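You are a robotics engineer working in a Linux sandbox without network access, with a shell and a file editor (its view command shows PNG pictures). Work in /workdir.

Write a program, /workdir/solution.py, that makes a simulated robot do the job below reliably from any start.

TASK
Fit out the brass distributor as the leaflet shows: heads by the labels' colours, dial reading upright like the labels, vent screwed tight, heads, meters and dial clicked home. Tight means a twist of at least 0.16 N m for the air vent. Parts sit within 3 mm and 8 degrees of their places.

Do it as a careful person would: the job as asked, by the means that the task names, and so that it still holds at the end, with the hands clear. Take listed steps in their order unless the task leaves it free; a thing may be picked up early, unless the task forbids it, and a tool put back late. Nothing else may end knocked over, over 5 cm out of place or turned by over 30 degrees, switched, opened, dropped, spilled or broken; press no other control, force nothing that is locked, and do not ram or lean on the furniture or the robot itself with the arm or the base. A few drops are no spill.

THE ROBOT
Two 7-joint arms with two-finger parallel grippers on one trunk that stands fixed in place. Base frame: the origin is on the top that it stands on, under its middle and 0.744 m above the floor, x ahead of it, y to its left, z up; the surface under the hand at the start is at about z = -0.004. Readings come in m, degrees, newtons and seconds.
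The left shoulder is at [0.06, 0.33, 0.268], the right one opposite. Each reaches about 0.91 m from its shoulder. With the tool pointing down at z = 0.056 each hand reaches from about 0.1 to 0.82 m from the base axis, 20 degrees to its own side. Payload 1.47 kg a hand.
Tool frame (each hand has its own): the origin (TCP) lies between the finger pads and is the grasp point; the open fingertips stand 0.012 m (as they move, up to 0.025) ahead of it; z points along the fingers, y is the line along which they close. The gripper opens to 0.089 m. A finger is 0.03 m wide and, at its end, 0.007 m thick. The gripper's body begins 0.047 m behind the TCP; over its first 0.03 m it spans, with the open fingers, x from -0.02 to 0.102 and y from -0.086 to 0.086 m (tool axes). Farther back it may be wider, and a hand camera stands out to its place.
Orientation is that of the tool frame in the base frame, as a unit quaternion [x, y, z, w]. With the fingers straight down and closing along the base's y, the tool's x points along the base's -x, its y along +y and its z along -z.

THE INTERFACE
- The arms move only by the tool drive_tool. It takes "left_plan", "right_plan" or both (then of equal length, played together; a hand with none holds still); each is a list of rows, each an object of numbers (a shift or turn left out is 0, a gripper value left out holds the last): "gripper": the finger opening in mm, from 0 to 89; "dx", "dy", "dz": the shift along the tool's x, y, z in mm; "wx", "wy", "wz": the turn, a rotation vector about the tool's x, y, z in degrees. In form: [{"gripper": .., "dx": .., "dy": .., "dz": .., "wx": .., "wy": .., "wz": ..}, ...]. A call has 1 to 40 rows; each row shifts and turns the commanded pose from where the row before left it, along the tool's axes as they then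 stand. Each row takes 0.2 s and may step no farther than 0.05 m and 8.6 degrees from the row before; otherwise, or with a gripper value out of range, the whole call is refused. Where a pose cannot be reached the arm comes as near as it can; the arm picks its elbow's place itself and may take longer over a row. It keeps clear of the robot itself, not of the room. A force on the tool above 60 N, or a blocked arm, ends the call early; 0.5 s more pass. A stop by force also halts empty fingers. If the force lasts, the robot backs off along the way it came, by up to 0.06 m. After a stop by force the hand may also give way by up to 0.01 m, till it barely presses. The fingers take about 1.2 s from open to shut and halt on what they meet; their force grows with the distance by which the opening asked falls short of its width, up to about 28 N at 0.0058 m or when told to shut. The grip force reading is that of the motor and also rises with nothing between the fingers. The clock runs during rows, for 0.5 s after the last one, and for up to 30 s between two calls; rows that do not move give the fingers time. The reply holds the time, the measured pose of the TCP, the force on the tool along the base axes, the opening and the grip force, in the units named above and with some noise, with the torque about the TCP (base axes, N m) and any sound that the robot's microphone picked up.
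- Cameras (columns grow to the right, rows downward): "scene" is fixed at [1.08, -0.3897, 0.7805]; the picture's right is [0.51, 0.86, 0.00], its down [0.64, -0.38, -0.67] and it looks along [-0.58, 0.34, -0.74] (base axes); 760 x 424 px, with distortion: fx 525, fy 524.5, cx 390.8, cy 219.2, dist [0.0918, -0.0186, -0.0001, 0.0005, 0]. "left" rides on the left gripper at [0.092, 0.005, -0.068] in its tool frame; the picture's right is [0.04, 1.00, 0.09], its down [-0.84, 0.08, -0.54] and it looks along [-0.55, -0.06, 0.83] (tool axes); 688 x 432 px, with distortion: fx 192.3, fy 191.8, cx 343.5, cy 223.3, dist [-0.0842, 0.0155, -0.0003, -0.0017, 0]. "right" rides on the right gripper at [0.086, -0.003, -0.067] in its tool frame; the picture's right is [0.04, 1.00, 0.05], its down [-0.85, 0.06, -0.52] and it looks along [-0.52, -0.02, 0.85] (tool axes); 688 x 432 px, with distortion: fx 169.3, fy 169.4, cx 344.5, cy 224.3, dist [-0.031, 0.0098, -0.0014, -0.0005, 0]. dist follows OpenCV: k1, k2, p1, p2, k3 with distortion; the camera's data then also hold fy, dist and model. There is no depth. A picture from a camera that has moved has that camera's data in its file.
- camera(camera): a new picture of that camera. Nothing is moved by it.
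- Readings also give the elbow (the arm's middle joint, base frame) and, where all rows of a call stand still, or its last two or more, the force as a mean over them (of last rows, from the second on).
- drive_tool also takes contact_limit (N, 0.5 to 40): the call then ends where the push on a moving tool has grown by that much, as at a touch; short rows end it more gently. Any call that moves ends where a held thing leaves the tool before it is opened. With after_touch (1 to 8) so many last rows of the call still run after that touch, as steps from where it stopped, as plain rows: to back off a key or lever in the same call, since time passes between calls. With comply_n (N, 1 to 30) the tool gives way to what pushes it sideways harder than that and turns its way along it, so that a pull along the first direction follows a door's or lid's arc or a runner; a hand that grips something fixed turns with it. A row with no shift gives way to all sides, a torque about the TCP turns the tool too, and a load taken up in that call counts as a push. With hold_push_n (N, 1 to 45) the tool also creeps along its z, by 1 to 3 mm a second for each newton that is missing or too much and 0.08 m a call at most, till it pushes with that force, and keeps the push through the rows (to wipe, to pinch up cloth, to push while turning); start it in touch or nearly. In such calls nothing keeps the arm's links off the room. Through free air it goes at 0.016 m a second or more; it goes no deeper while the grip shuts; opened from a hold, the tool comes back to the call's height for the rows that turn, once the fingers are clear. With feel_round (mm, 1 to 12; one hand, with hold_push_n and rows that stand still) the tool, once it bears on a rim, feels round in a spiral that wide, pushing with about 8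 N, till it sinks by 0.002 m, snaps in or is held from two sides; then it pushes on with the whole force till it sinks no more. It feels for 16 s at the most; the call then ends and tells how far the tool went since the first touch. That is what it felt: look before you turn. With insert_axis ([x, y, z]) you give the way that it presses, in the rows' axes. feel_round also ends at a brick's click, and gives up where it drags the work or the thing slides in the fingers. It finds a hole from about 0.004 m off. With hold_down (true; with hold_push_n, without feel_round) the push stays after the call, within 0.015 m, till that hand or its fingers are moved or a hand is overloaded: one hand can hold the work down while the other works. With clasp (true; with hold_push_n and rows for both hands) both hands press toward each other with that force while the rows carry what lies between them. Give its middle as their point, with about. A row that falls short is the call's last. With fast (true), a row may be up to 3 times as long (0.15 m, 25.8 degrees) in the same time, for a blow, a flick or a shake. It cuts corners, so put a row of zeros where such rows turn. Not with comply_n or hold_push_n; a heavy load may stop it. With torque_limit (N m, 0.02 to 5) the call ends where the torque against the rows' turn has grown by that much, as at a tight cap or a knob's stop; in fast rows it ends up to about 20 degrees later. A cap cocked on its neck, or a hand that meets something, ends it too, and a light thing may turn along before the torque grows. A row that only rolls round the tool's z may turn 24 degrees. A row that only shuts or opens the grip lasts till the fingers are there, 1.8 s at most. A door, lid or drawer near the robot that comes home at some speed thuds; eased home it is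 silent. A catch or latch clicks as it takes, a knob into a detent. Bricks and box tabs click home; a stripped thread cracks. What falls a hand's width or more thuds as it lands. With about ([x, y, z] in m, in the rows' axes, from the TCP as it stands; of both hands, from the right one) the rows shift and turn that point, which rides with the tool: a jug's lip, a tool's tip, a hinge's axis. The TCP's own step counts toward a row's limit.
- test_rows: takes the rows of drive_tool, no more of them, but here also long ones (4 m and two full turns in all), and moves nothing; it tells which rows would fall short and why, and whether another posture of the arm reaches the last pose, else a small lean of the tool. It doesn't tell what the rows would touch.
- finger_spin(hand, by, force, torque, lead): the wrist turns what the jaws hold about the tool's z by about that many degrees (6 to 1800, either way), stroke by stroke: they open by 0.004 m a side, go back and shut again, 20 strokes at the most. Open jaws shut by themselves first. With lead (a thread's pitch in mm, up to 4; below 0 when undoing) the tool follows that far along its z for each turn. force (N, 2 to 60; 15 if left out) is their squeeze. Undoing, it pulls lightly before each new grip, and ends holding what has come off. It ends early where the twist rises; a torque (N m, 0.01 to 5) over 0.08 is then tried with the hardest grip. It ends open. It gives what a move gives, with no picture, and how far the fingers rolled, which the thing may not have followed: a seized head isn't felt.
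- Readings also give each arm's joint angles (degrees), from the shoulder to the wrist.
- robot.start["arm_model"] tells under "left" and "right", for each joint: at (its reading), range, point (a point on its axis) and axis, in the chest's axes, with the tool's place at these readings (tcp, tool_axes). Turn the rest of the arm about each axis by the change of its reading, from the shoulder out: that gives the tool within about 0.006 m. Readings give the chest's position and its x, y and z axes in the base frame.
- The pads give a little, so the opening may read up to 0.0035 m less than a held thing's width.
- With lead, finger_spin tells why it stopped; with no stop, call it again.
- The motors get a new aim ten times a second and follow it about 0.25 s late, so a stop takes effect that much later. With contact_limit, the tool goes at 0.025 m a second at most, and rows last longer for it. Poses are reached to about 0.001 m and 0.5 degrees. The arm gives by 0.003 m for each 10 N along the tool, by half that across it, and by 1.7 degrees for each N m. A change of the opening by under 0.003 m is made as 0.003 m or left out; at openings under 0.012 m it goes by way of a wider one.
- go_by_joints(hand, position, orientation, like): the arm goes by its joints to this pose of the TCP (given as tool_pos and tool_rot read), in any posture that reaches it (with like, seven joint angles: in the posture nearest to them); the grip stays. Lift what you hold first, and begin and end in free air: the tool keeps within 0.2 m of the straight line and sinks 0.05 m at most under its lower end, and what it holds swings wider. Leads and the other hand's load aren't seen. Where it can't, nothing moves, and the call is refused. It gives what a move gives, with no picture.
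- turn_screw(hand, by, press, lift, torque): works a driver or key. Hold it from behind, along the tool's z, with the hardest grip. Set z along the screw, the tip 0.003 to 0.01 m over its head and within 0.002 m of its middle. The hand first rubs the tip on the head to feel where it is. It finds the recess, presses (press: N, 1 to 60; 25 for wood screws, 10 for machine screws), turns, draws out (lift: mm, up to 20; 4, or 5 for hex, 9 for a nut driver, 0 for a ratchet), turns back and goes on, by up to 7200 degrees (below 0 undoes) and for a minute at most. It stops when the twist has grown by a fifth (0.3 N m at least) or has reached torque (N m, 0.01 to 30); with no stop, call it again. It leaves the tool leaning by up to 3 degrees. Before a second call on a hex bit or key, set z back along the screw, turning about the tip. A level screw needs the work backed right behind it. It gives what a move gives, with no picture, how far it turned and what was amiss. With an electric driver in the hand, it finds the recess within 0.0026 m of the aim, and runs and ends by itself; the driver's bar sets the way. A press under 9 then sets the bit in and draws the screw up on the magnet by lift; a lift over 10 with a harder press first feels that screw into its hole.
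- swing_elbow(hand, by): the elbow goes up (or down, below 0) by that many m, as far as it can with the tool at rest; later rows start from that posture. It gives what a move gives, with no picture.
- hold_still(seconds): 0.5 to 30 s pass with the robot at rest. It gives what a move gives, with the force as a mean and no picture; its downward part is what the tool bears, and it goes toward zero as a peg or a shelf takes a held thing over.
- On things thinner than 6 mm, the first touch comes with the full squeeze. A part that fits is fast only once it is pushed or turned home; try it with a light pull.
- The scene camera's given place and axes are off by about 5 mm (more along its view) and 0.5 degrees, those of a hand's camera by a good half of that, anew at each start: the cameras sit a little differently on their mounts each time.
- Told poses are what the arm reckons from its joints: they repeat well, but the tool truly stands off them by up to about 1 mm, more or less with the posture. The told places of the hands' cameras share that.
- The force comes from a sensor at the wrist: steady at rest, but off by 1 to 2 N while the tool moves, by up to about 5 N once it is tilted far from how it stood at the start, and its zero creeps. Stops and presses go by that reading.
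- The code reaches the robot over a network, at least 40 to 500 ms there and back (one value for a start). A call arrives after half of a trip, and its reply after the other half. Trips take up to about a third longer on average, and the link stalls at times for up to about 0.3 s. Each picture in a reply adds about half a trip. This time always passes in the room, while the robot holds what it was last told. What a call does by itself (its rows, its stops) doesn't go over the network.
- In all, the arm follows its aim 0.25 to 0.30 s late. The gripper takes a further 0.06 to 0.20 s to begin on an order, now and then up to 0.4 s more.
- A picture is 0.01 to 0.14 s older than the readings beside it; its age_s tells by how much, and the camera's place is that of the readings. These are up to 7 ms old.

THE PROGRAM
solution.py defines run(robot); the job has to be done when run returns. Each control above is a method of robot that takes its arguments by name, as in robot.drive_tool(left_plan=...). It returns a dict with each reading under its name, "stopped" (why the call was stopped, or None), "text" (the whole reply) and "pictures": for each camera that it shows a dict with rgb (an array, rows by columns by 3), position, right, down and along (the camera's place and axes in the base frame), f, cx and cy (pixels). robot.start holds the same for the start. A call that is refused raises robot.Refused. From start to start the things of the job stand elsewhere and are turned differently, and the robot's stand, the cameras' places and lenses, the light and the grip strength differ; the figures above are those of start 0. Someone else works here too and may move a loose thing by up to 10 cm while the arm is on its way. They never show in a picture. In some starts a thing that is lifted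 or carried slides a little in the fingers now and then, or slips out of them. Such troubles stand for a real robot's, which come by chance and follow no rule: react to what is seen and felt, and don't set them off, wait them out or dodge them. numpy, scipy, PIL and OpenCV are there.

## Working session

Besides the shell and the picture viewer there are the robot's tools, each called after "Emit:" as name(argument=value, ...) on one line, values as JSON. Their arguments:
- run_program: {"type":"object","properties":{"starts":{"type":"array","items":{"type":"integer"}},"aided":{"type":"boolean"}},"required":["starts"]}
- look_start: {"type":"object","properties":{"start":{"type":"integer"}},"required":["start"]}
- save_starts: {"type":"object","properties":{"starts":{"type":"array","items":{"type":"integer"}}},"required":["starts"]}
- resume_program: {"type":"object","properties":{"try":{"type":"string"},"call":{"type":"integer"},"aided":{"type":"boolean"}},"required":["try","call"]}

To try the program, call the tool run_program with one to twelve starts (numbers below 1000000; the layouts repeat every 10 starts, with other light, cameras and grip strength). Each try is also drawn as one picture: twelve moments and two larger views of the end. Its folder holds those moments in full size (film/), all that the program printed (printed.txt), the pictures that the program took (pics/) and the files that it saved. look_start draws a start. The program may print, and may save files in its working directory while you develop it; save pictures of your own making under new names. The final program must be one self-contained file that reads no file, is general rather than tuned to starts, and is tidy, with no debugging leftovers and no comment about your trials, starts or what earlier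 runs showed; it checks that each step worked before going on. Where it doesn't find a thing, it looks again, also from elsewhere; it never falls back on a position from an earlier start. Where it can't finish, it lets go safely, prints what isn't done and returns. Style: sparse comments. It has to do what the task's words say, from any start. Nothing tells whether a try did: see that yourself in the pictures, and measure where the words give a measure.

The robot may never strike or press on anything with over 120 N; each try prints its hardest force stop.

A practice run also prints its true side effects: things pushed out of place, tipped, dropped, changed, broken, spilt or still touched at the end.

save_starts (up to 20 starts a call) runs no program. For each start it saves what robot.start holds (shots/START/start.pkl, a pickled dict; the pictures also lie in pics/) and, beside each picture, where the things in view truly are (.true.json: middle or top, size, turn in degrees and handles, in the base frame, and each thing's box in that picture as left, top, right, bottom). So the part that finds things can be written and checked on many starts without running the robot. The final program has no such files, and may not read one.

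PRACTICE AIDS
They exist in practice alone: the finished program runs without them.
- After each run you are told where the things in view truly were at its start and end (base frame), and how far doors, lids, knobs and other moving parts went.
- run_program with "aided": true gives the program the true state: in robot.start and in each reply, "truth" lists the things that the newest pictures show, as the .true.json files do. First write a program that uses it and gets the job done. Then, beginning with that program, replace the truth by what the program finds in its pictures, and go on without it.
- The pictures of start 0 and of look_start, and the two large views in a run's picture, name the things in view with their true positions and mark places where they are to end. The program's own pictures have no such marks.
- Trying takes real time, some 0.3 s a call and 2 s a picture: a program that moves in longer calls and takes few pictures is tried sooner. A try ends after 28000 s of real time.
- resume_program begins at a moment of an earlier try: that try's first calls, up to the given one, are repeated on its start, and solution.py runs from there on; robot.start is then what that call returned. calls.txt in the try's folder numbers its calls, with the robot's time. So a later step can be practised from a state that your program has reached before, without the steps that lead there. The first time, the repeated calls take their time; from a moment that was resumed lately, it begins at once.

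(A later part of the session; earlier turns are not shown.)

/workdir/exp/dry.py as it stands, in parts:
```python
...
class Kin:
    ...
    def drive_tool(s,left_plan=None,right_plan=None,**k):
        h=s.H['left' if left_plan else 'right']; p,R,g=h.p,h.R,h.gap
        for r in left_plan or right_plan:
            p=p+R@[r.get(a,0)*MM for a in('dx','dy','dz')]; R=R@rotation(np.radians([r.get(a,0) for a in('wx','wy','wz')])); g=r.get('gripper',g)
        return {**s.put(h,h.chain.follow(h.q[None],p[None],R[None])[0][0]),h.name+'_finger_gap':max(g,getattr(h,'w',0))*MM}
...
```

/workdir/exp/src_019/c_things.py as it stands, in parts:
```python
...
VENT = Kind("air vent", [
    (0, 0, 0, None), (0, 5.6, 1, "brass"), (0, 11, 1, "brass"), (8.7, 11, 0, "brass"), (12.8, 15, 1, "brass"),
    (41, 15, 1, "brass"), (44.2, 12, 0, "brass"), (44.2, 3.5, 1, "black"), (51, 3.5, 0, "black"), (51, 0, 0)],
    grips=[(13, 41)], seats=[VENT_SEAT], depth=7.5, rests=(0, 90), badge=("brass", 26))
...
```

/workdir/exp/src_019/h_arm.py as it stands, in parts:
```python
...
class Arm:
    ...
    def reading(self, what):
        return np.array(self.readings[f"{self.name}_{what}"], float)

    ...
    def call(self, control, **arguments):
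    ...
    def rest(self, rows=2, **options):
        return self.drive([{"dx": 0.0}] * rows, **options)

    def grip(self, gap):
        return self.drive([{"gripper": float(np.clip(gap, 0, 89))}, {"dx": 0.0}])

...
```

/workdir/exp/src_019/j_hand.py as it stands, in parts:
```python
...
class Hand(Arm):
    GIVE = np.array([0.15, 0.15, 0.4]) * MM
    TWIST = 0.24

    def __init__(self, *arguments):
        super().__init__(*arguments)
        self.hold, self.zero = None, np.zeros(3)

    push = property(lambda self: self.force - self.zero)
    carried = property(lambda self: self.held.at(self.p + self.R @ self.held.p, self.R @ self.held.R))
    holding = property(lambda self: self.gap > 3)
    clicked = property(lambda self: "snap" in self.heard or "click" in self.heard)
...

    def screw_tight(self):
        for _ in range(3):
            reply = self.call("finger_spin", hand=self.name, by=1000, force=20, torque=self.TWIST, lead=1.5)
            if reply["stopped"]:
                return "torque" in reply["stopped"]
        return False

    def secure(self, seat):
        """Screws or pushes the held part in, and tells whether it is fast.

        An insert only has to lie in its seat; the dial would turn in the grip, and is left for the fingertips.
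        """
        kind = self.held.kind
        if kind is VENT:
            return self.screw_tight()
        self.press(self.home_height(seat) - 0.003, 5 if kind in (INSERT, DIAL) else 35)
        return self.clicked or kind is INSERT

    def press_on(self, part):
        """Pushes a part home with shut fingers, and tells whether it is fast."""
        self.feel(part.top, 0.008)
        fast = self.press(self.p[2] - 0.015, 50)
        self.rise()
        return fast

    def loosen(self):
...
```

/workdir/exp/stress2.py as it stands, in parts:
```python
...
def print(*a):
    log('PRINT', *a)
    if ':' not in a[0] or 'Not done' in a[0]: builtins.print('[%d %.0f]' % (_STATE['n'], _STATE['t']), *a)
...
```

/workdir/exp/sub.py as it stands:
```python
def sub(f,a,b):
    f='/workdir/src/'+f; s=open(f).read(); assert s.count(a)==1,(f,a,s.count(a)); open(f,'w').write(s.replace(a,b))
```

View /workdir/v/f136.png

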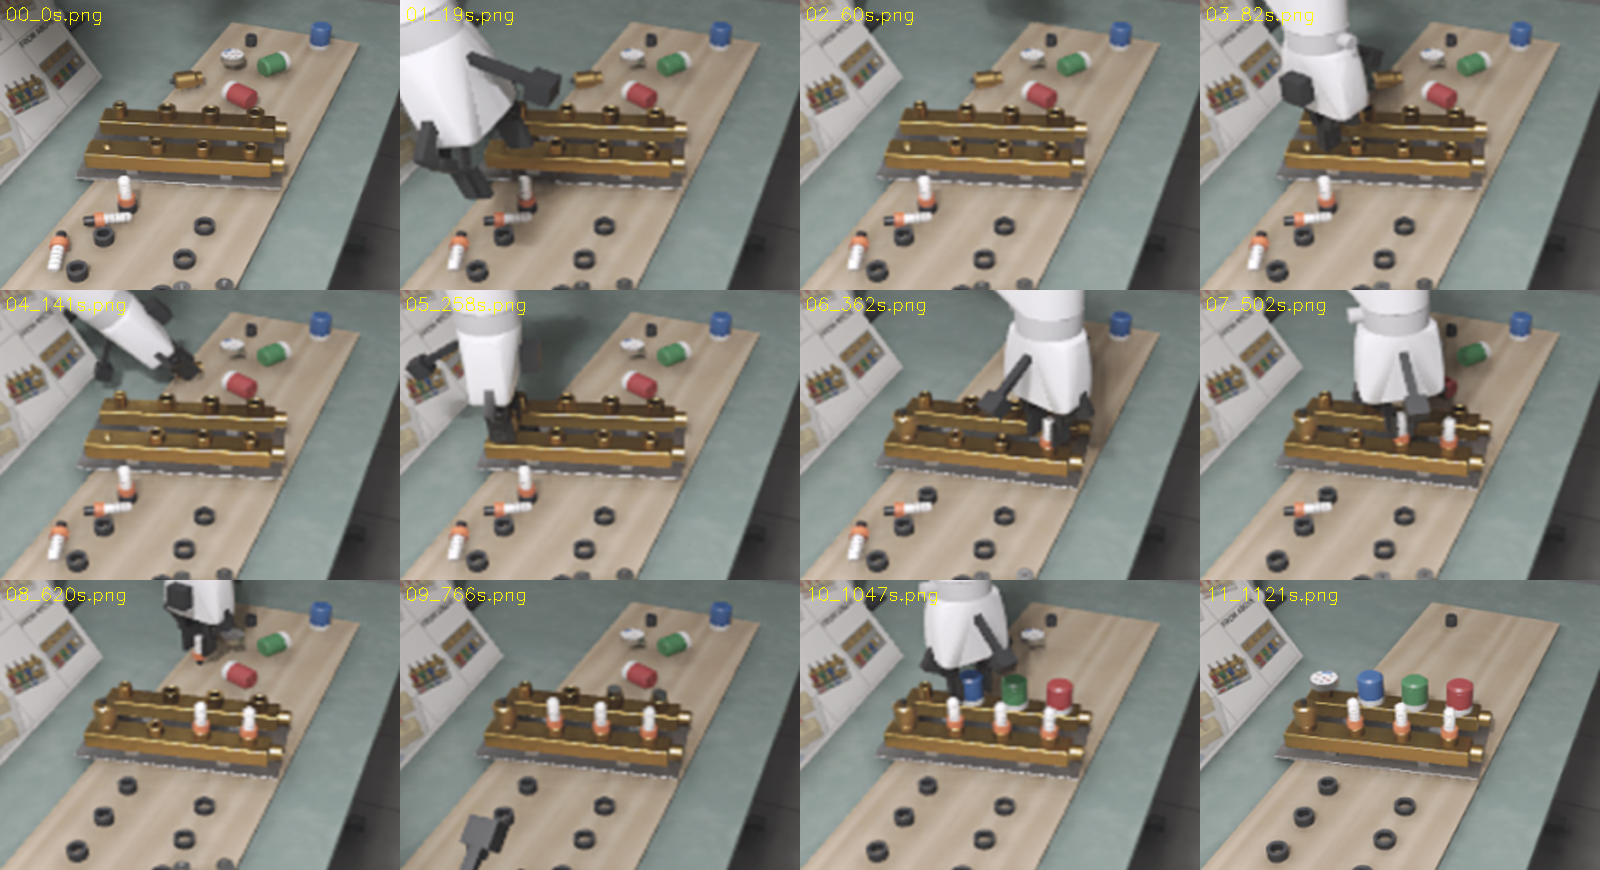

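View /workdir/v/end020.png

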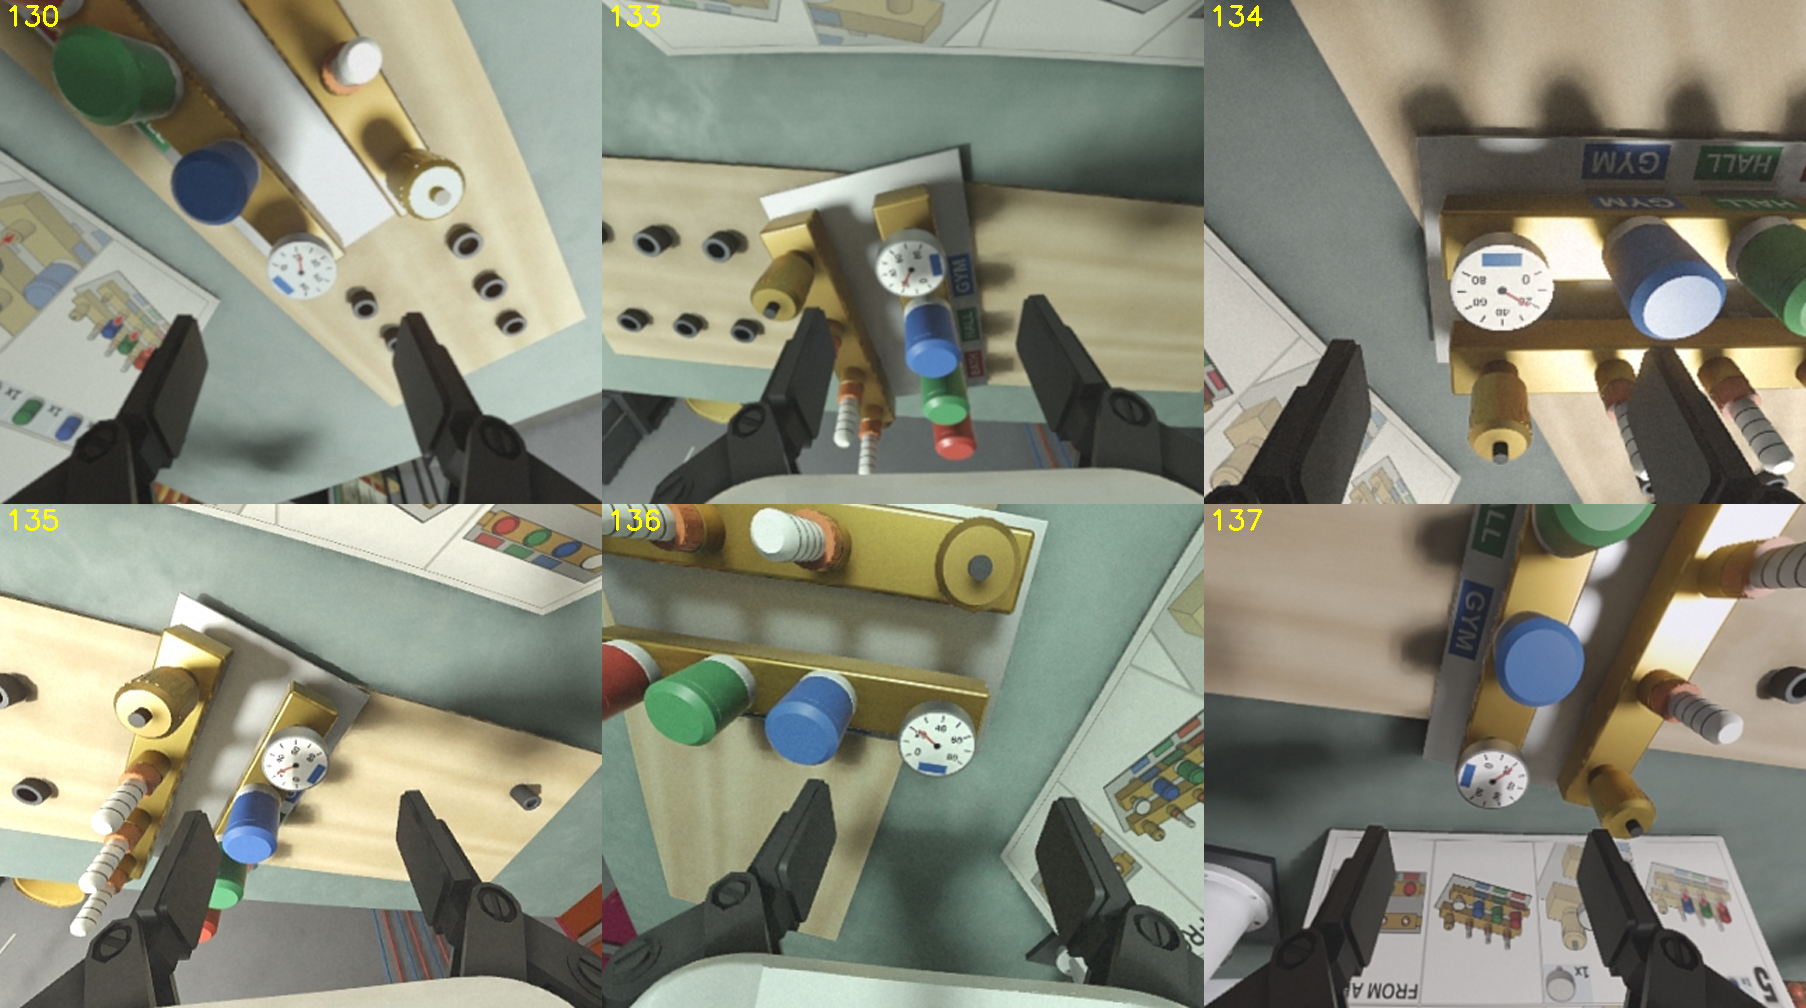

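```bash
cd /workdir && cp solution.py exp/final_020.py && cat > solution.py <<'E'
def run(robot):
    s = robot.start
    hand = min(("left", "right"), key=lambda h: s[h + "_tool_pos"][2] if h + "_tool_pos" in s else 9)
    print(hand)
    for _ in range(3):
        r = robot.finger_spin(hand=hand, by=1000, force=20, torque=0.24, lead=1.5)
        print({k: v for k, v in r.items() if k not in ("text", "pictures", "truth") and not k.startswith(("chest", "right_", "left_j", "left_e"))})
        t = robot.camera(camera="scene").get("truth") or []
        print([(x["name"], x["centre"], x["yaw"]) for x in t if x["name"] in ("brass distributor", "air vent")])
        if r["stopped"]:
            break
E
sed -n 98,110p runs/020_start136/calls.txt; grep -h finger_spin runs/019*/log.txt | cut -c1-520 | head -8
```

```text
98 183.4 s drive_tool
99 183.5 s camera
100 185.5 s drive_tool
101 187.5 s drive_tool
102 189.1 s drive_tool
103 190.7 s drive_tool
104 192.2 s drive_tool
105 193.0 s drive_tool
106 258.0 s finger_spin
107 297.6 s finger_spin
108 298.8 s drive_tool
109 300.7 s drive_tool
110 302.6 s drive_tool
 125  283.4    finger_spin l {by: 1000, force: 20, torque: 0.24, lead: 1.5} [358.2  53.3  83.3] F [0.1, 0.8, 0.1] gap 44.9 {'fingers rolled': 1000.0, 'strokes': 7}
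 126  334.1    finger_spin l {by: 1000, force: 20, torque: 0.24, lead: 1.5} [358.9  53.1  79. ] F [0.4, 0.5, 0.1] gap 44.5 {'stopped': 'the twist at the wrist rose to the torque asked for', 'fingers rolled': 598.0, 'strokes': 6}
 113  279.1    finger_spin l {by: 1000, force: 20, torque: 0.24, lead: 1.5} [ 358.4 -123.9   90.8] F [0.2, 0.4, -0.5] gap 46.0 {'fingers rolled': 1000.0, 'strokes': 7}
 114  318.9    finger_spin l {by: 1000, force: 20, torque: 0.24, lead: 1.5} [ 358.3 -123.7   89. ] F [0.0, 0.6, 0.0] gap 46.8 {'stopped': 'the twist at the wrist rose to the torque asked for', 'fingers rolled': 399.0, 'strokes': 5}
 111  258.6    finger_spin l {by: 1000, force: 20, torque: 0.24, lead: 1.5} [377.8  19.2  85.1] F [0.6, -0.7, 0.2] gap 44.9 {'fingers rolled': 1000.0, 'strokes': 7}
 112  286.0    finger_spin l {by: 1000, force: 20, torque: 0.24, lead: 1.5} [377.4  18.9  84.6] F [0.6, -0.4, 0.5] gap 45.1 {'stopped': 'the twist at the wrist rose to the torque asked for', 'fingers rolled': 176.0, 'strokes': 4}
  82  226.4    finger_spin l {by: 1000, force: 20, torque: 0.24, lead: 1.5} [404.7  86.6  93.8] F [0.2, 0.4, -0.2] gap 47.7 {'fingers rolled': 1000.0, 'strokes': 7}
  83  253.6    finger_spin l {by: 1000, force: 20, torque: 0.24, lead: 1.5} [405.2  86.3  92.3] F [0.3, 0.5, -0.2] gap 46.6 {'stopped': 'the twist at the wrist rose to the torque asked for', 'fingers rolled': 230.0, 'strokes': 4}
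```

Emit:
resume_program(try="020_start136", call=105, aided=true)

```text
start 136: the program ran to its end; ended at 298 s after 4 calls; force stops 0; side effects: the hand isn't clear of hm vent; picture: runs/021_start136/film.png
truly, at the start (base frame, m): brass distributor middle [0.487, 0.04, 0.032], turned -167.0 degrees; valve insert middle [0.583, -0.315, 0.002], turned 0.0 degrees; valve insert middle [0.591, -0.225, 0.019], turned -100.0 degrees; valve insert middle [0.633, -0.206, 0.019], turned 90.0 degrees; red valve head middle [0.518, 0.188, 0.019], turned 66.0 degrees; flow meter middle [0.466, -0.101, 0.032], turned 89.0 degrees; green valve head middle [0.537, 0.3, 0.019], turned -35.0 degrees; flow meter middle [0.455, -0.134, 0.011], turned -28.0 degrees; blue valve head middle [0.586, 0.418, 0.024], turned 89.0 degrees; flow meter middle [0.427, -0.204, 0.011], turned -132.0 degrees; air vent middle [0.419, 0.209, 0.016], turned 126.0 degrees; temperature dial middle [0.47, 0.289, 0.017], turned -128.0 degrees; distributor parts board middle [0.522, 0.087, 0.007], turned 89.0 degrees; distributor leaflet middle [0.184, -0.015, 0.125], turned 91.0 degrees
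truly, at the end (base frame, m): brass distributor middle [0.492, 0.033, 0.032], turned -171.0 degrees; valve insert middle [0.583, -0.315, 0.002], turned 0.0 degrees; valve insert middle [0.591, -0.225, 0.019], turned -100.0 degrees; valve insert middle [0.633, -0.206, 0.019], turned 90.0 degrees; red valve head middle [0.518, 0.188, 0.019], turned 66.0 degrees; flow meter middle [0.466, -0.101, 0.032], turned 89.0 degrees; green valve head middle [0.537, 0.3, 0.019], turned -35.0 degrees; flow meter middle [0.455, -0.134, 0.011], turned -28.0 degrees; blue valve head middle [0.586, 0.418, 0.024], turned 89.0 degrees; flow meter middle [0.427, -0.204, 0.011], turned -132.0 degrees; air vent middle [0.405, -0.03, 0.068], turned 90.0 degrees; temperature dial middle [0.47, 0.289, 0.017], turned -128.0 degrees; distributor parts board middle [0.522, 0.087, 0.007], turned 89.0 degrees; distributor leaflet middle [0.184, -0.015, 0.125], turned 91.0 degrees
left
{'stopped': None, 'time_s': 258.0, 'left_tool_pos': [0.4054, -0.0303, 0.0816], 'left_tool_rot': [-0.156, 0.988, -0.01, 0.01], 'left_ft_force': [0.5, -0.1, 0.2], 'left_mean force': [0.57, -0.05, 0.3], 'left_torque': [0.01, 0.08, 0.0], 'left_finger_gap': 0.0452, 'left_grasp_force': 0.0, 'fingers rolled': 1000.0, 'strokes': 7}
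[('brass distributor', [0.487, 0.04, 0.032], -166.0), ('air vent', [0.405, -0.03, 0.07], 166.0)]
{'stopped': 'the twist at the wrist rose to the torque asked for', 'time_s': 297.8, 'left_tool_pos': [0.4048, -0.0298, 0.0794], 'left_tool_rot': [0.013, 1.0, -0.005, 0.005], 'left_ft_force': [0.8, -0.2, 0.4], 'left_mean force': [0.68, 0.01, 0.48], 'left_torque': [0.04, 0.12, 0.01], 'left_finger_gap': 0.0452, 'left_grasp_force': 0.2, 'fingers rolled': 389.0, 'strokes': 4}
[('brass distributor', [0.492, 0.033, 0.032], -171.0), ('air vent', [0.405, -0.03, 0.068], 90.0)]
```

```bash
cd /workdir && cat > solution.py <<'E'
def run(robot):
    s = robot.start
    hand = min(("left", "right"), key=lambda h: s[h + "_tool_pos"][2] if h + "_tool_pos" in s else 9)
    def drive(rows, **k):
        return robot.drive_tool(**{hand + "_plan": rows}, **k)
    def truth():
        t = robot.camera(camera=hand).get("truth") or []
        return [(x["name"][:3], x["yaw"]) for x in t if x["name"] in ("brass distributor", "air vent")]
    r = drive([{"dx": 0}] * 3); print(r[hand + "_torque"], r[hand + "_joint angles"], truth())
    r = drive([{"gripper": 0}, {"dx": 0}, {"dx": 0}]); print(r[hand + "_torque"], r[hand + "_grasp_force"])
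    out = []
    for i in range(12):
        r = drive([{"wz": 0.5}] * 4)
        out.append((r[hand + "_torque"][2], truth() if i % 3 == 2 else ''))
    print(out)
E
for s in 130 133 134 135 137; do echo $s $(grep finger_spin runs/020_start$s/calls.txt | tr '\n' ' '); done
```

```text
130 126 286.9 s finger_spin 127 322.4 s finger_spin
133 131 286.6 s finger_spin 132 326.8 s finger_spin
134 83 224.8 s finger_spin 84 261.9 s finger_spin
135 104 273.7 s finger_spin 105 346.1 s finger_spin
137 153 320.4 s finger_spin 154 357.5 s finger_spin
```

Emit:
resume_program(try="020_start136", call=107, aided=true)

```text
start 136: the program ran to its end; ended at 319 s after 19 calls; force stops 0; side effects: hm vent is still touched; picture: runs/022_start136/film.png
truly, at the start (base frame, m): brass distributor middle [0.487, 0.04, 0.032], turned -167.0 degrees; valve insert middle [0.583, -0.315, 0.002], turned 0.0 degrees; valve insert middle [0.591, -0.225, 0.019], turned -100.0 degrees; valve insert middle [0.633, -0.206, 0.019], turned 90.0 degrees; red valve head middle [0.518, 0.188, 0.019], turned 66.0 degrees; flow meter middle [0.466, -0.101, 0.032], turned 89.0 degrees; green valve head middle [0.537, 0.3, 0.019], turned -35.0 degrees; flow meter middle [0.455, -0.134, 0.011], turned -28.0 degrees; blue valve head middle [0.586, 0.418, 0.024], turned 89.0 degrees; flow meter middle [0.427, -0.204, 0.011], turned -132.0 degrees; air vent middle [0.419, 0.209, 0.016], turned 126.0 degrees; temperature dial middle [0.47, 0.289, 0.017], turned -128.0 degrees; distributor parts board middle [0.522, 0.087, 0.007], turned 89.0 degrees; distributor leaflet middle [0.184, -0.015, 0.125], turned 91.0 degrees
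truly, at the end (base frame, m): brass distributor middle [0.494, 0.03, 0.032], turned -174.0 degrees; valve insert middle [0.583, -0.315, 0.002], turned 0.0 degrees; valve insert middle [0.591, -0.225, 0.019], turned -100.0 degrees; valve insert middle [0.633, -0.206, 0.019], turned 90.0 degrees; red valve head middle [0.518, 0.187, 0.019], turned 66.0 degrees; flow meter middle [0.466, -0.101, 0.032], turned 89.0 degrees; green valve head middle [0.537, 0.3, 0.019], turned -35.0 degrees; flow meter middle [0.455, -0.134, 0.011], turned -28.0 degrees; blue valve head middle [0.586, 0.418, 0.024], turned 89.0 degrees; flow meter middle [0.427, -0.204, 0.011], turned -132.0 degrees; air vent middle [0.404, -0.029, 0.067], turned 86.0 degrees; temperature dial middle [0.47, 0.288, 0.017], turned -128.0 degrees; distributor parts board middle [0.522, 0.087, 0.007], turned 89.0 degrees; distributor leaflet middle [0.184, -0.015, 0.125], turned 91.0 degrees
[0.08, 0.1, 0.01] [5.7, 22.2, 41.8, 121.9, -21.8, 41.9, -120.9] [('bra', -172.0), ('air', 92.0)]
[0.1, 0.1, 0.0] 27.4
[(0.13, ''), (0.14, ''), (0.82, [('bra', -172.0), ('air', 88.0)]), (0.72, ''), (0.75, ''), (0.91, [('bra', -172.0), ('air', 88.0)]), (1.01, ''), (0.96, ''), (1.14, [('bra', -172.0), ('air', 88.0)]), (1.09, ''), (0.94, ''), (0.9, [('bra', -174.0), ('air', 86.0)])]
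```

```bash
cd /workdir && cat > solution.py <<'E'
def run(robot):
    s = robot.start
    hand = min(("left", "right"), key=lambda h: s[h + "_tool_pos"][2] if h + "_tool_pos" in s else 9)
    def drive(rows, **k):
        return robot.drive_tool(**{hand + "_plan": rows}, **k)
    def rel():
        t = {x["name"]: x["yaw"] for x in robot.camera(camera=hand).get("truth") or []}
        return round((t.get("air vent", 0) - t.get("brass distributor", 0)) % 360)
    r = drive([{"dx": 0}] * 3); print(r[hand + "_torque"], r[hand + "_joint angles"], rel())
    gap = r[hand + "_finger_gap"] * 1000
    for stroke in range(8):
        drive([{"wz": -20}] * 3)
        r = drive([{"gripper": 0}, {"dx": 0}, {"dx": 0}])
        out = [rel()]
        for i in range(12):
            r = drive([{"wz": 1.25}] * 4)
            out.append(r[hand + "_torque"][2])
            if out[-1] > 0.5:
                break
        print(out, rel(), r[hand + "_ft_force"])
        r = drive([{"gripper": gap}, {"dx": 0}])
        if out[-1] > 0.5:
            break
    print(rel(), r["text"])
E
```

```text
(no output)
```

Emit:
resume_program(try="020_start136", call=106, aided=true)

```text
start 136: the program ran to its end; ended at 428 s after 130 calls; force stops 0; side effects: the hand isn't clear of hm vent; picture: runs/023_start136/film.png
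truly, at the start (base frame, m): brass distributor middle [0.487, 0.04, 0.032], turned -167.0 degrees; valve insert middle [0.583, -0.315, 0.002], turned 0.0 degrees; valve insert middle [0.591, -0.225, 0.019], turned -100.0 degrees; valve insert middle [0.633, -0.206, 0.019], turned 90.0 degrees; red valve head middle [0.518, 0.188, 0.019], turned 66.0 degrees; flow meter middle [0.466, -0.101, 0.032], turned 89.0 degrees; green valve head middle [0.537, 0.3, 0.019], turned -35.0 degrees; flow meter middle [0.455, -0.134, 0.011], turned -28.0 degrees; blue valve head middle [0.586, 0.418, 0.024], turned 89.0 degrees; flow meter middle [0.427, -0.204, 0.011], turned -132.0 degrees; air vent middle [0.419, 0.209, 0.016], turned 126.0 degrees; temperature dial middle [0.47, 0.289, 0.017], turned -128.0 degrees; distributor parts board middle [0.522, 0.087, 0.007], turned 89.0 degrees; distributor leaflet middle [0.184, -0.015, 0.125], turned 91.0 degrees
truly, at the end (base frame, m): brass distributor middle [0.487, 0.04, 0.032], turned -166.0 degrees; valve insert middle [0.583, -0.315, 0.002], turned 0.0 degrees; valve insert middle [0.591, -0.225, 0.019], turned -100.0 degrees; valve insert middle [0.633, -0.206, 0.019], turned 90.0 degrees; red valve head middle [0.518, 0.188, 0.019], turned 66.0 degrees; flow meter middle [0.466, -0.101, 0.032], turned 89.0 degrees; green valve head middle [0.537, 0.3, 0.019], turned -35.0 degrees; flow meter middle [0.455, -0.134, 0.011], turned -28.0 degrees; blue valve head middle [0.586, 0.418, 0.024], turned 89.0 degrees; flow meter middle [0.427, -0.204, 0.011], turned -132.0 degrees; air vent middle [0.405, -0.03, 0.068], turned 93.0 degrees; temperature dial middle [0.47, 0.289, 0.017], turned -128.0 degrees; distributor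 parts board middle [0.522, 0.087, 0.007], turned 89.0 degrees; distributor leaflet middle [0.184, -0.015, 0.125], turned 91.0 degrees
[0.02, 0.09, 0.0] [14.6, 19.5, 32.7, 122.2, -16.4, 40.8, -104.0] 332
[332, 0.01, 0.02, 0.02, 0.01, 0.0, 0.01, 0.02, 0.01, 0.02, 0.01, 0.01, 0.02] 272 [0.1, 1.9, 0.2]
[272, 0.0, 0.02, 0.0, -0.01, 0.0, 0.0, -0.01, 0.01, 0.01, 0.01, 0.02, 0.02] 212 [2.2, -1.3, 0.8]
[212, 0.03, 0.02, 0.01, 0.02, 0.02, 0.0, -0.01, -0.01, 0.02, -0.01, 0.0, 0.03] 152 [2.1, 0.4, 0.7]
[152, 0.01, 0.02, 0.0, -0.01, 0.01, 0.02, 0.02, 0.02, 0.03, 0.01, 0.01, -0.01] 92 [0.5, 1.7, 1.2]
[92, 0.02, 0.01, 0.01, 0.02, 0.02, 0.0, 0.02, 0.01, 0.02, 0.0, 0.0, -0.01] 32 [0.7, -0.7, 0.3]
[32, 0.02, 0.01, 0.02, 0.01, 0.01, 0.01, -0.01, -0.01, 0.0, -0.01, 0.02, -0.01] 332 [0.7, 0.2, 1.0]
[332, 0.03, 0.01, 0.01, 0.0, 0.01, 0.03, -0.01, 0.02, 0.02, 0.05, 0.08, 0.1] 272 [1.2, -2.0, 0.3]
[272, 0.13, 0.14, 0.72] 259 [-3.2, -1.4, 0.8]
259 time_s: 427.3
left_tool_pos: [0.4055, -0.0302, 0.0811]
left_tool_rot: [-0.522, 0.853, -0.009, 0.004]
left_ft_force: [0.3, -0.2, 0.0]
left_mean force: [-0.47, -0.56, 0.22]
left_torque: [0.04, 0.05, 0.0]
left_finger_gap: 0.0452
left_grasp_force: 0.0
left_joint angles: [18.9, 18.9, 28.1, 121.9, -13.8, 41.0, -61.0]
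left_elbow: [0.1831, 0.262, 0.5299]
right_tool_pos: [0.3532, -0.6043, 0.236]
right_tool_rot: [0.881, -0.473, -0.003, -0.018]
right_ft_force: [0.7, -0.3, 0.3]
right_mean force: [0.61, -0.3, 0.5]
right_torque: [0.05, 0.1, 0.01]
right_finger_gap: 0.08
right_grasp_force: 0.1
right_joint angles: [17.4, -23.3, -55.0, 128.1, -18.3, 67.5, 28.7]
right_elbow: [-0.011, -0.3969, 0.5489]
left joints allow a turn about the tool's z of: [140.0, -250.0]
chest position: [-0.0001, -0.0, 0.2678]
chest axes: [[1.0, 0.0, 0.0], [0.0, 1.0, 0.0], [0.0, 0.0, 1.0]]
```

```bash
cd /workdir && cat > solution.py <<'E'
def run(robot):
    s = robot.start
    hand = min(("left", "right"), key=lambda h: s[h + "_tool_pos"][2] if h + "_tool_pos" in s else 9)
    def drive(rows, **k):
        return robot.drive_tool(**{hand + "_plan": rows}, **k)
    def rel():
        t = {x["name"]: x["yaw"] for x in robot.camera(camera=hand).get("truth") or []}
        return round((t.get("air vent", 0) - t.get("brass distributor", 0)) % 360), t.get("brass distributor")
    if not s.get("stopped"):
        r = robot.finger_spin(hand=hand, by=1000, force=20, torque=0.08, lead=1.5)
        print(r["stopped"], r["fingers rolled"], r["strokes"], r["time_s"])
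    r = drive([{"dx": 0}] * 3); print(r[hand + "_torque"], r[hand + "_joint angles"][6], rel())
    gap = r[hand + "_finger_gap"] * 1000
    if r[hand + "_joint angles"][6] < -130:
        drive([{"wz": -15}] * 3)
    r = drive([{"gripper": 0}, {"dx": 0}])
    out = [rel()]
    for i in range(40):
        r = drive([{"wz": 0.8}])
        out.append(r[hand + "_torque"][2])
        if out[-1] > 0.3:
            break
    print(out, rel(), r.get("heard"))
    r = drive([{"gripper": gap}, {"dx": 0}])
    print(rel())
    drive([{"dz": -10}] * 5)
E
cp solution.py exp/vent_probe.py
```

```text
(no output)
```

Emit:
resume_program(try="020_start136", call=106, aided=true)

```text
start 136: the program ran to its end; ended at 318 s after 25 calls; force stops 0; side effects: none; picture: runs/024_start136/film.png
truly, at the start (base frame, m): brass distributor middle [0.487, 0.04, 0.032], turned -167.0 degrees; valve insert middle [0.583, -0.315, 0.002], turned 0.0 degrees; valve insert middle [0.591, -0.225, 0.019], turned -100.0 degrees; valve insert middle [0.633, -0.206, 0.019], turned 90.0 degrees; red valve head middle [0.518, 0.188, 0.019], turned 66.0 degrees; flow meter middle [0.466, -0.101, 0.032], turned 89.0 degrees; green valve head middle [0.537, 0.3, 0.019], turned -35.0 degrees; flow meter middle [0.455, -0.134, 0.011], turned -28.0 degrees; blue valve head middle [0.586, 0.418, 0.024], turned 89.0 degrees; flow meter middle [0.427, -0.204, 0.011], turned -132.0 degrees; air vent middle [0.419, 0.209, 0.016], turned 126.0 degrees; temperature dial middle [0.47, 0.289, 0.017], turned -128.0 degrees; distributor parts board middle [0.522, 0.087, 0.007], turned 89.0 degrees; distributor leaflet middle [0.184, -0.015, 0.125], turned 91.0 degrees
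truly, at the end (base frame, m): brass distributor middle [0.487, 0.04, 0.032], turned -167.0 degrees; valve insert middle [0.583, -0.315, 0.002], turned 0.0 degrees; valve insert middle [0.591, -0.225, 0.019], turned -100.0 degrees; valve insert middle [0.633, -0.206, 0.019], turned 90.0 degrees; red valve head middle [0.518, 0.188, 0.019], turned 66.0 degrees; flow meter middle [0.466, -0.101, 0.032], turned 89.0 degrees; green valve head middle [0.537, 0.3, 0.019], turned -35.0 degrees; flow meter middle [0.455, -0.134, 0.011], turned -28.0 degrees; blue valve head middle [0.586, 0.418, 0.024], turned 89.0 degrees; flow meter middle [0.427, -0.204, 0.011], turned -132.0 degrees; air vent middle [0.404, -0.029, 0.068], turned 93.0 degrees; temperature dial middle [0.47, 0.289, 0.017], turned -128.0 degrees; distributor parts board middle [0.522, 0.087, 0.007], turned 89.0 degrees; distributor leaflet middle [0.184, -0.015, 0.125], turned 91.0 degrees
the twist at the wrist rose to the torque asked for 389.0 4 297.2
[0.05, 0.12, 0.01] -104.7 (271, -167.0)
[(271, -167.0), 0.11, 0.12, 0.11, 0.12, 0.14, 0.14, 0.13, 0.14, 0.15, 0.13, 0.15, 0.14, 0.13, 0.14, 0.29, 0.82] (260, -167.0) None
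(260, -167.0)
```

Emit:
resume_program(try="020_start134", call=84, aided=true)

```text
start 134: the program ran to its end; ended at 273 s after 11 calls; force stops 0; side effects: none; picture: runs/025_start134/film.png
truly, at the start (base frame, m): brass distributor middle [0.497, 0.021, 0.041], turned 118.0 degrees; valve insert middle [0.337, -0.351, 0.026], turned 145.0 degrees; valve insert middle [0.369, -0.196, 0.026], turned -2.0 degrees; valve insert middle [0.373, -0.327, 0.026], turned -133.0 degrees; red valve head middle [0.674, 0.088, 0.026], turned 58.0 degrees; flow meter middle [0.288, -0.15, 0.018], turned -13.0 degrees; green valve head middle [0.709, 0.139, 0.026], turned -93.0 degrees; flow meter middle [0.268, -0.219, 0.018], turned -133.0 degrees; blue valve head middle [0.819, 0.107, 0.017], turned 80.0 degrees; flow meter middle [0.209, -0.224, 0.018], turned 13.0 degrees; air vent middle [0.567, 0.203, 0.034], turned 52.0 degrees; temperature dial middle [0.664, 0.295, 0.024], turned 138.0 degrees; distributor leaflet middle [0.255, 0.255, 0.131], turned 57.0 degrees; distributor parts board middle [0.479, -0.006, 0.014], turned 52.0 degrees
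truly, at the end (base frame, m): brass distributor middle [0.497, 0.021, 0.041], turned 118.0 degrees; valve insert middle [0.337, -0.351, 0.026], turned 145.0 degrees; valve insert middle [0.369, -0.196, 0.026], turned -2.0 degrees; valve insert middle [0.373, -0.327, 0.026], turned -133.0 degrees; red valve head middle [0.674, 0.088, 0.026], turned 58.0 degrees; flow meter middle [0.288, -0.15, 0.018], turned -14.0 degrees; green valve head middle [0.709, 0.139, 0.026], turned -93.0 degrees; flow meter middle [0.268, -0.219, 0.018], turned -134.0 degrees; blue valve head middle [0.819, 0.107, 0.017], turned 80.0 degrees; flow meter middle [0.21, -0.224, 0.018], turned 15.0 degrees; air vent middle [0.405, 0.085, 0.08], turned -164.0 degrees; temperature dial middle [0.664, 0.295, 0.024], turned 138.0 degrees; distributor parts board middle [0.479, -0.006, 0.014], turned 52.0 degrees; distributor leaflet middle [0.255, 0.255, 0.131], turned 57.0 degrees
[0.01, 0.04, -0.01] -1.6 (79, 118.0)
[(79, 118.0), 0.1, 0.29, 0.34] (78, 118.0) None
(78, 118.0)
```

Emit:
resume_program(try="020_start130", call=127, aided=true)

```text
start 130: the program ran to its end; ended at 336 s after 14 calls; force stops 0; side effects: none; picture: runs/026_start130/film.png
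truly, at the start (base frame, m): brass distributor middle [0.496, -0.067, 0.036], turned -81.0 degrees; valve insert middle [0.643, -0.298, 0.022], turned -136.0 degrees; valve insert middle [0.666, -0.381, 0.022], turned 61.0 degrees; valve insert middle [0.559, -0.318, 0.022], turned 129.0 degrees; red valve head middle [0.6, 0.101, 0.022], turned -46.0 degrees; flow meter middle [0.517, -0.27, 0.014], turned -24.0 degrees; green valve head middle [0.49, 0.175, 0.022], turned -158.0 degrees; flow meter middle [0.447, -0.355, 0.014], turned -173.0 degrees; blue valve head middle [0.602, 0.223, 0.018], turned 45.0 degrees; flow meter middle [0.464, -0.404, 0.014], turned 44.0 degrees; air vent middle [0.391, 0.101, 0.02], turned 30.0 degrees; temperature dial middle [0.381, 0.248, 0.02], turned -167.0 degrees; distributor parts board middle [0.51, -0.076, 0.011], turned 98.0 degrees; distributor leaflet middle [0.214, -0.027, 0.129], turned 106.0 degrees
truly, at the end (base frame, m): brass distributor middle [0.496, -0.067, 0.036], turned -81.0 degrees; valve insert middle [0.643, -0.298, 0.022], turned -136.0 degrees; valve insert middle [0.666, -0.381, 0.022], turned 61.0 degrees; valve insert middle [0.559, -0.318, 0.022], turned 129.0 degrees; red valve head middle [0.6, 0.101, 0.022], turned -46.0 degrees; flow meter middle [0.517, -0.27, 0.014], turned -24.0 degrees; green valve head middle [0.49, 0.175, 0.022], turned -158.0 degrees; flow meter middle [0.447, -0.353, 0.014], turned 136.0 degrees; blue valve head middle [0.602, 0.224, 0.018], turned 51.0 degrees; flow meter middle [0.464, -0.404, 0.014], turned 44.0 degrees; air vent middle [0.558, -0.153, 0.073], turned -99.0 degrees; temperature dial middle [0.381, 0.248, 0.02], turned -167.0 degrees; distributor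 parts board middle [0.51, -0.076, 0.011], turned 98.0 degrees; distributor leaflet middle [0.214, -0.027, 0.129], turned 106.0 degrees
[0.01, 0.07, 0.0] -25.2 (346, -81.0)
[(346, -81.0), 0.24, 0.25, 0.25, 0.24, 0.25, 0.44] (342, -81.0) None
(342, -81.0)
```

Emit:
resume_program(try="020_start135", call=105, aided=true)

```text
start 135: the program ran to its end; ended at 360 s after 11 calls; force stops 0; side effects: none; picture: runs/027_start135/film.png
truly, at the start (base frame, m): brass distributor middle [0.517, -0.116, 0.031], turned 176.0 degrees; valve insert middle [0.661, -0.314, 0.017], turned -156.0 degrees; valve insert middle [0.589, -0.413, 0.017], turned 61.0 degrees; valve insert middle [0.665, -0.482, 0.008], turned 59.0 degrees; red valve head middle [0.506, 0.077, 0.017], turned -74.0 degrees; flow meter middle [0.494, -0.266, 0.008], turned 92.0 degrees; green valve head middle [0.527, 0.212, 0.017], turned 22.0 degrees; flow meter middle [0.457, -0.313, 0.008], turned 49.0 degrees; blue valve head middle [0.615, 0.255, 0.013], turned -2.0 degrees; flow meter middle [0.547, -0.454, 0.008], turned -64.0 degrees; air vent middle [0.408, 0.103, 0.014], turned 54.0 degrees; temperature dial middle [0.378, 0.221, 0.015], turned -38.0 degrees; distributor parts board middle [0.516, -0.096, 0.005], turned 100.0 degrees; distributor leaflet middle [0.222, -0.162, 0.123], turned 103.0 degrees
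truly, at the end (base frame, m): brass distributor middle [0.517, -0.116, 0.031], turned 177.0 degrees; valve insert middle [0.661, -0.314, 0.017], turned -156.0 degrees; valve insert middle [0.589, -0.413, 0.017], turned 61.0 degrees; valve insert middle [0.665, -0.482, 0.008], turned 59.0 degrees; red valve head middle [0.505, 0.077, 0.017], turned -74.0 degrees; flow meter middle [0.494, -0.266, 0.009], turned 92.0 degrees; green valve head middle [0.527, 0.212, 0.017], turned 22.0 degrees; flow meter middle [0.457, -0.313, 0.009], turned 50.0 degrees; blue valve head middle [0.615, 0.255, 0.013], turned -2.0 degrees; flow meter middle [0.547, -0.454, 0.009], turned -63.0 degrees; air vent middle [0.418, -0.159, 0.068], turned 86.0 degrees; temperature dial middle [0.378, 0.221, 0.015], turned -38.0 degrees; distributor parts board middle [0.516, -0.096, 0.005], turned 100.0 degrees; distributor leaflet middle [0.222, -0.162, 0.123], turned 103.0 degrees
[0.01, 0.08, 0.0] -2.9 (269, 177.0)
[(269, 177.0), 0.15, 0.24, 0.66] (269, 177.0) None
(269, 177.0)
```

Emit:
resume_program(try="020_start133", call=132, aided=true)

```text
start 133: the program ran to its end; ended at 335 s after 10 calls; force stops 0; side effects: none; picture: runs/028_start133/film.png
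truly, at the start (base frame, m): brass distributor middle [0.503, -0.035, 0.033], turned -171.0 degrees; valve insert middle [0.614, -0.251, 0.0], turned -95.0 degrees; valve insert middle [0.422, -0.331, 0.018], turned 70.0 degrees; valve insert middle [0.425, -0.404, 0.009], turned -180.0 degrees; red valve head middle [0.645, 0.177, 0.018], turned 154.0 degrees; flow meter middle [0.44, -0.176, 0.009], turned -33.0 degrees; green valve head middle [0.58, 0.229, 0.018], turned 39.0 degrees; flow meter middle [0.387, -0.187, 0.009], turned -51.0 degrees; blue valve head middle [0.747, 0.239, 0.009], turned -73.0 degrees; flow meter middle [0.38, -0.268, 0.009], turned -133.0 degrees; air vent middle [0.488, 0.173, 0.015], turned 23.0 degrees; temperature dial middle [0.513, 0.35, 0.016], turned 82.0 degrees; distributor leaflet middle [0.195, 0.044, 0.123], turned 84.0 degrees; distributor parts board middle [0.501, 0.001, 0.006], turned 81.0 degrees
truly, at the end (base frame, m): brass distributor middle [0.503, -0.034, 0.033], turned -171.0 degrees; valve insert middle [0.614, -0.251, 0.0], turned -95.0 degrees; valve insert middle [0.422, -0.331, 0.018], turned 70.0 degrees; valve insert middle [0.425, -0.404, 0.009], turned -180.0 degrees; red valve head middle [0.646, 0.177, 0.018], turned 154.0 degrees; flow meter middle [0.44, -0.176, 0.01], turned -33.0 degrees; green valve head middle [0.58, 0.229, 0.018], turned 39.0 degrees; flow meter middle [0.387, -0.187, 0.01], turned -51.0 degrees; blue valve head middle [0.747, 0.239, 0.009], turned -73.0 degrees; flow meter middle [0.38, -0.268, 0.01], turned -132.0 degrees; air vent middle [0.413, -0.1, 0.071], turned -2.0 degrees; temperature dial middle [0.513, 0.35, 0.016], turned 82.0 degrees; distributor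 parts board middle [0.501, 0.001, 0.006], turned 81.0 degrees; distributor leaflet middle [0.195, 0.044, 0.123], turned 84.0 degrees
[0.01, -0.03, 0.02] -61.5 (169, -171.0)
[(169, -171.0), 0.18, 0.56] (169, -171.0) None
(169, -171.0)
```

Emit:
resume_program(try="020_start137", call=154, aided=true)

```text
start 137: the program ran to its end; ended at 368 s after 11 calls; force stops 0; side effects: none; picture: runs/029_start137/film.png
truly, at the start (base frame, m): brass distributor middle [0.473, 0.046, 0.033], turned -179.0 degrees; valve insert middle [0.67, -0.287, 0.02], turned -36.0 degrees; valve insert middle [0.624, -0.235, 0.02], turned -135.0 degrees; valve insert middle [0.632, -0.149, 0.02], turned 176.0 degrees; red valve head middle [0.531, 0.207, 0.02], turned 75.0 degrees; flow meter middle [0.431, -0.123, 0.011], turned 10.0 degrees; green valve head middle [0.502, 0.332, 0.02], turned 8.0 degrees; flow meter middle [0.454, -0.213, 0.011], turned 11.0 degrees; blue valve head middle [0.516, 0.426, 0.02], turned -59.0 degrees; flow meter middle [0.478, -0.277, 0.011], turned 42.0 degrees; air vent middle [0.397, 0.269, 0.017], turned 33.0 degrees; temperature dial middle [0.369, 0.334, 0.018], turned 175.0 degrees; distributor leaflet middle [0.17, -0.027, 0.125], turned 105.0 degrees; distributor parts board middle [0.498, 0.071, 0.007], turned 99.0 degrees
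truly, at the end (base frame, m): brass distributor middle [0.472, 0.046, 0.033], turned -179.0 degrees; valve insert middle [0.67, -0.287, 0.02], turned -36.0 degrees; valve insert middle [0.624, -0.235, 0.02], turned -135.0 degrees; valve insert middle [0.632, -0.149, 0.02], turned 176.0 degrees; red valve head middle [0.531, 0.207, 0.02], turned 75.0 degrees; flow meter middle [0.431, -0.123, 0.011], turned 10.0 degrees; green valve head middle [0.502, 0.332, 0.02], turned 8.0 degrees; flow meter middle [0.454, -0.213, 0.011], turned 11.0 degrees; blue valve head middle [0.516, 0.426, 0.02], turned -59.0 degrees; flow meter middle [0.478, -0.277, 0.011], turned 42.0 degrees; air vent middle [0.373, -0.007, 0.07], turned -76.0 degrees; temperature dial middle [0.369, 0.334, 0.018], turned 175.0 degrees; distributor leaflet middle [0.17, -0.027, 0.125], turned 105.0 degrees; distributor parts board middle [0.498, 0.071, 0.007], turned 99.0 degrees
[-0.04, -0.03, -0.02] -75.4 (104, -179.0)
[(104, -179.0), 0.12, 0.3, 0.71] (103, -179.0) None
(103, -179.0)
```

```bash
cd /workdir && cat > solution.py <<'E'
def run(robot):
    for c in ("scene", "left"):
        print([x for x in robot.camera(camera=c).get("truth") or [] if x["name"] == "air vent"])
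E
tail -3 runs/020_start137/calls.txt
```

```text
770 1327.9 s go_by_joints
771 1330.1 s go_by_joints
772 1331.8 s drive_tool
```

Emit:
resume_program(try="020_start137", call=774, aided=true)

```text
refused: call: 1 to 772 in that try
```

Emit:
resume_program(try="020_start137", call=772, aided=true)

```text
start 137: the program ran to its end; ended at 1305 s after 2 calls; force stops 0; side effects: hm head1 on the floor; hm dial was dropped, not set down; picture: runs/030_start137/film.png
truly, at the start (base frame, m): brass distributor middle [0.473, 0.046, 0.033], turned -179.0 degrees; valve insert middle [0.67, -0.287, 0.02], turned -36.0 degrees; valve insert middle [0.624, -0.235, 0.02], turned -135.0 degrees; valve insert middle [0.632, -0.149, 0.02], turned 176.0 degrees; red valve head middle [0.531, 0.207, 0.02], turned 75.0 degrees; flow meter middle [0.431, -0.123, 0.011], turned 10.0 degrees; green valve head middle [0.502, 0.332, 0.02], turned 8.0 degrees; flow meter middle [0.454, -0.213, 0.011], turned 11.0 degrees; blue valve head middle [0.516, 0.426, 0.02], turned -59.0 degrees; flow meter middle [0.478, -0.277, 0.011], turned 42.0 degrees; air vent middle [0.397, 0.269, 0.017], turned 33.0 degrees; temperature dial middle [0.369, 0.334, 0.018], turned 175.0 degrees; distributor leaflet middle [0.17, -0.027, 0.125], turned 105.0 degrees; distributor parts board middle [0.498, 0.071, 0.007], turned 99.0 degrees
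truly, at the end (base frame, m): brass distributor middle [0.469, 0.049, 0.033], turned -179.0 degrees; valve insert middle [0.376, 0.046, 0.015], turned -62.0 degrees; valve insert middle [0.565, 0.091, 0.074], turned -163.0 degrees; valve insert middle [0.502, 0.083, 0.064], turned -178.0 degrees; red valve head middle [0.478, 0.037, 0.031], turned 84.0 degrees; flow meter middle [0.568, 0.0, 0.08], turned 73.0 degrees; green valve head middle [0.639, 0.483, -0.724], turned -162.0 degrees; flow meter middle [0.503, -0.002, 0.078], turned -73.0 degrees; blue valve head middle [0.437, 0.081, 0.07], turned 35.0 degrees; flow meter middle [0.439, -0.003, 0.078], turned -93.0 degrees; air vent middle [0.369, -0.005, 0.07], turned -75.0 degrees; temperature dial middle [0.272, 0.069, 0.005], turned 125.0 degrees
[{'name': 'air vent', 'centre': [0.369, -0.005, 0.07], 'size': [0.032, 0.032, 0.054], 'yaw': -75.0, 'tilt': 1, 'foot_top_z': [0.043, 0.098]}]
[{'name': 'air vent', 'centre': [0.369, -0.005, 0.07], 'size': [0.032, 0.032, 0.054], 'yaw': -75.0, 'tilt': 1, 'foot_top_z': [0.043, 0.098]}]
```

```bash
cd /workdir && cp exp/final_020.py solution.py && python3 - <<'E'
import glob,pickle,re
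for d in sorted(glob.glob('runs/01[0-7]_start*')):
    try: M=pickle.load(open(d+'/meta.pkl','rb')); L=open(d+'/log.txt').read()
    except Exception: continue
    m=re.findall(r'^\s*(\d+)\s+[\d.]+\s+finger_spin',L,re.M)
    if not m: continue
    n=int(m[-1]); out=[]
    for x in M:
        if x['n']>n and x.get('truth'):
            t={y['name']:y['yaw'] for y in x['truth']}
            if 'air vent' in t and 'brass distributor' in t: out.append(round((t['air vent']-t['brass distributor'])%360))
    if out: print(d[5:],len(out),out[0],min(out),max(out),out[-1])
E
```

```text
010_start0 106 333 333 333 333
010_start22 96 96 96 96 96
010_start23 111 276 276 276 276
010_start4 128 80 80 80 80
010_start6 63 222 221 222 221
010_start7 106 34 34 34 34
010_start8 114 68 68 68 68
010_start9 103 35 35 35 35
012_start33 281 110 110 110 110
012_start38 72 61 61 61 61
012_start44 81 94 93 94 93
012_start47 77 79 79 79 79
012_start6 135 221 220 221 220
013_start1 93 82 82 82 82
013_start35 100 246 246 246 246
013_start38 88 118 118 118 118
013_start5 84 271 270 271 270
013_start52 78 180 180 180 180
013_start59 81 47 47 47 47
014_start61 184 224 224 224 224
014_start62 260 43 43 43 43
014_start66 108 195 195 195 195
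014_start67 138 33 33 33 33
014_start69 81 49 49 49 49
015_start60 188 333 333 333 333
015_start61 47 262 262 262 262
015_start62 79 83 83 83 83
015_start65 217 273 273 273 273
015_start66 51 214 213 214 213
015_start67 139 86 86 86 86
015_start68 226 131 131 131 131
016_start60 228 46 46 46 46
016_start62 94 187 187 187 187
016_start63 88 317 317 318 317
016_start64 143 253 253 254 253
016_start66 80 214 214 214 214
016_start69 100 327 327 328 328
```

```bash
cd /workdir && python3 - <<'E'
import sys; sys.path.insert(0,'exp')
from sub import sub
sub('j_hand.py','''    def screw_tight(self):
        for _ in range(3):
            reply = self.call("finger_spin", hand=self.name, by=1000, force=20, torque=self.TWIST, lead=1.5)
            if reply["stopped"]:
                return "torque" in reply["stopped"]
        return False
''','''    def screw_tight(self):
        for _ in range(4):
            reply = self.call("finger_spin", hand=self.name, by=1000, force=20, torque=0.08, lead=1.5)
            if reply["stopped"] and self.draw_tight():
                return True
        return False

    def draw_tight(self):
        """Turns the vent on to the end of its thread in small steps, and tells whether it bears the twist there."""
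        if self.q[6] * (self.chain.axes[6] @ self.chain.tool[:, 2]) > np.radians(125):
            self.drive([{"wz": -15.0}] * 3)
        self.rest()
        gap, zero, firm_steps = self.gap, self.reading("torque")[2], 0
        self.grip(0)
        for _ in range(60):
            self.drive([{"wz": 0.6}])
            twist = self.reading("torque")[2] - zero
            firm_steps += twist > self.TIGHT
            tight = twist > 2 * self.TIGHT or firm_steps > 24
            if tight:
                print(f"{VENT.name}: tightened with {twist:.2f} N m")
                break
        self.grip(gap)
        return tight
''')
sub('j_hand.py','    TWIST = 0.24\n','    TIGHT = 0.2\n')
E
./mk.sh exp/dbg.py && grep -n "TWIST\|TIGHT" solution.py
```

```text
1430:    TIGHT = 0.2
1653:            firm_steps += twist > self.TIGHT
1654:            tight = twist > 2 * self.TIGHT or firm_steps > 24
```

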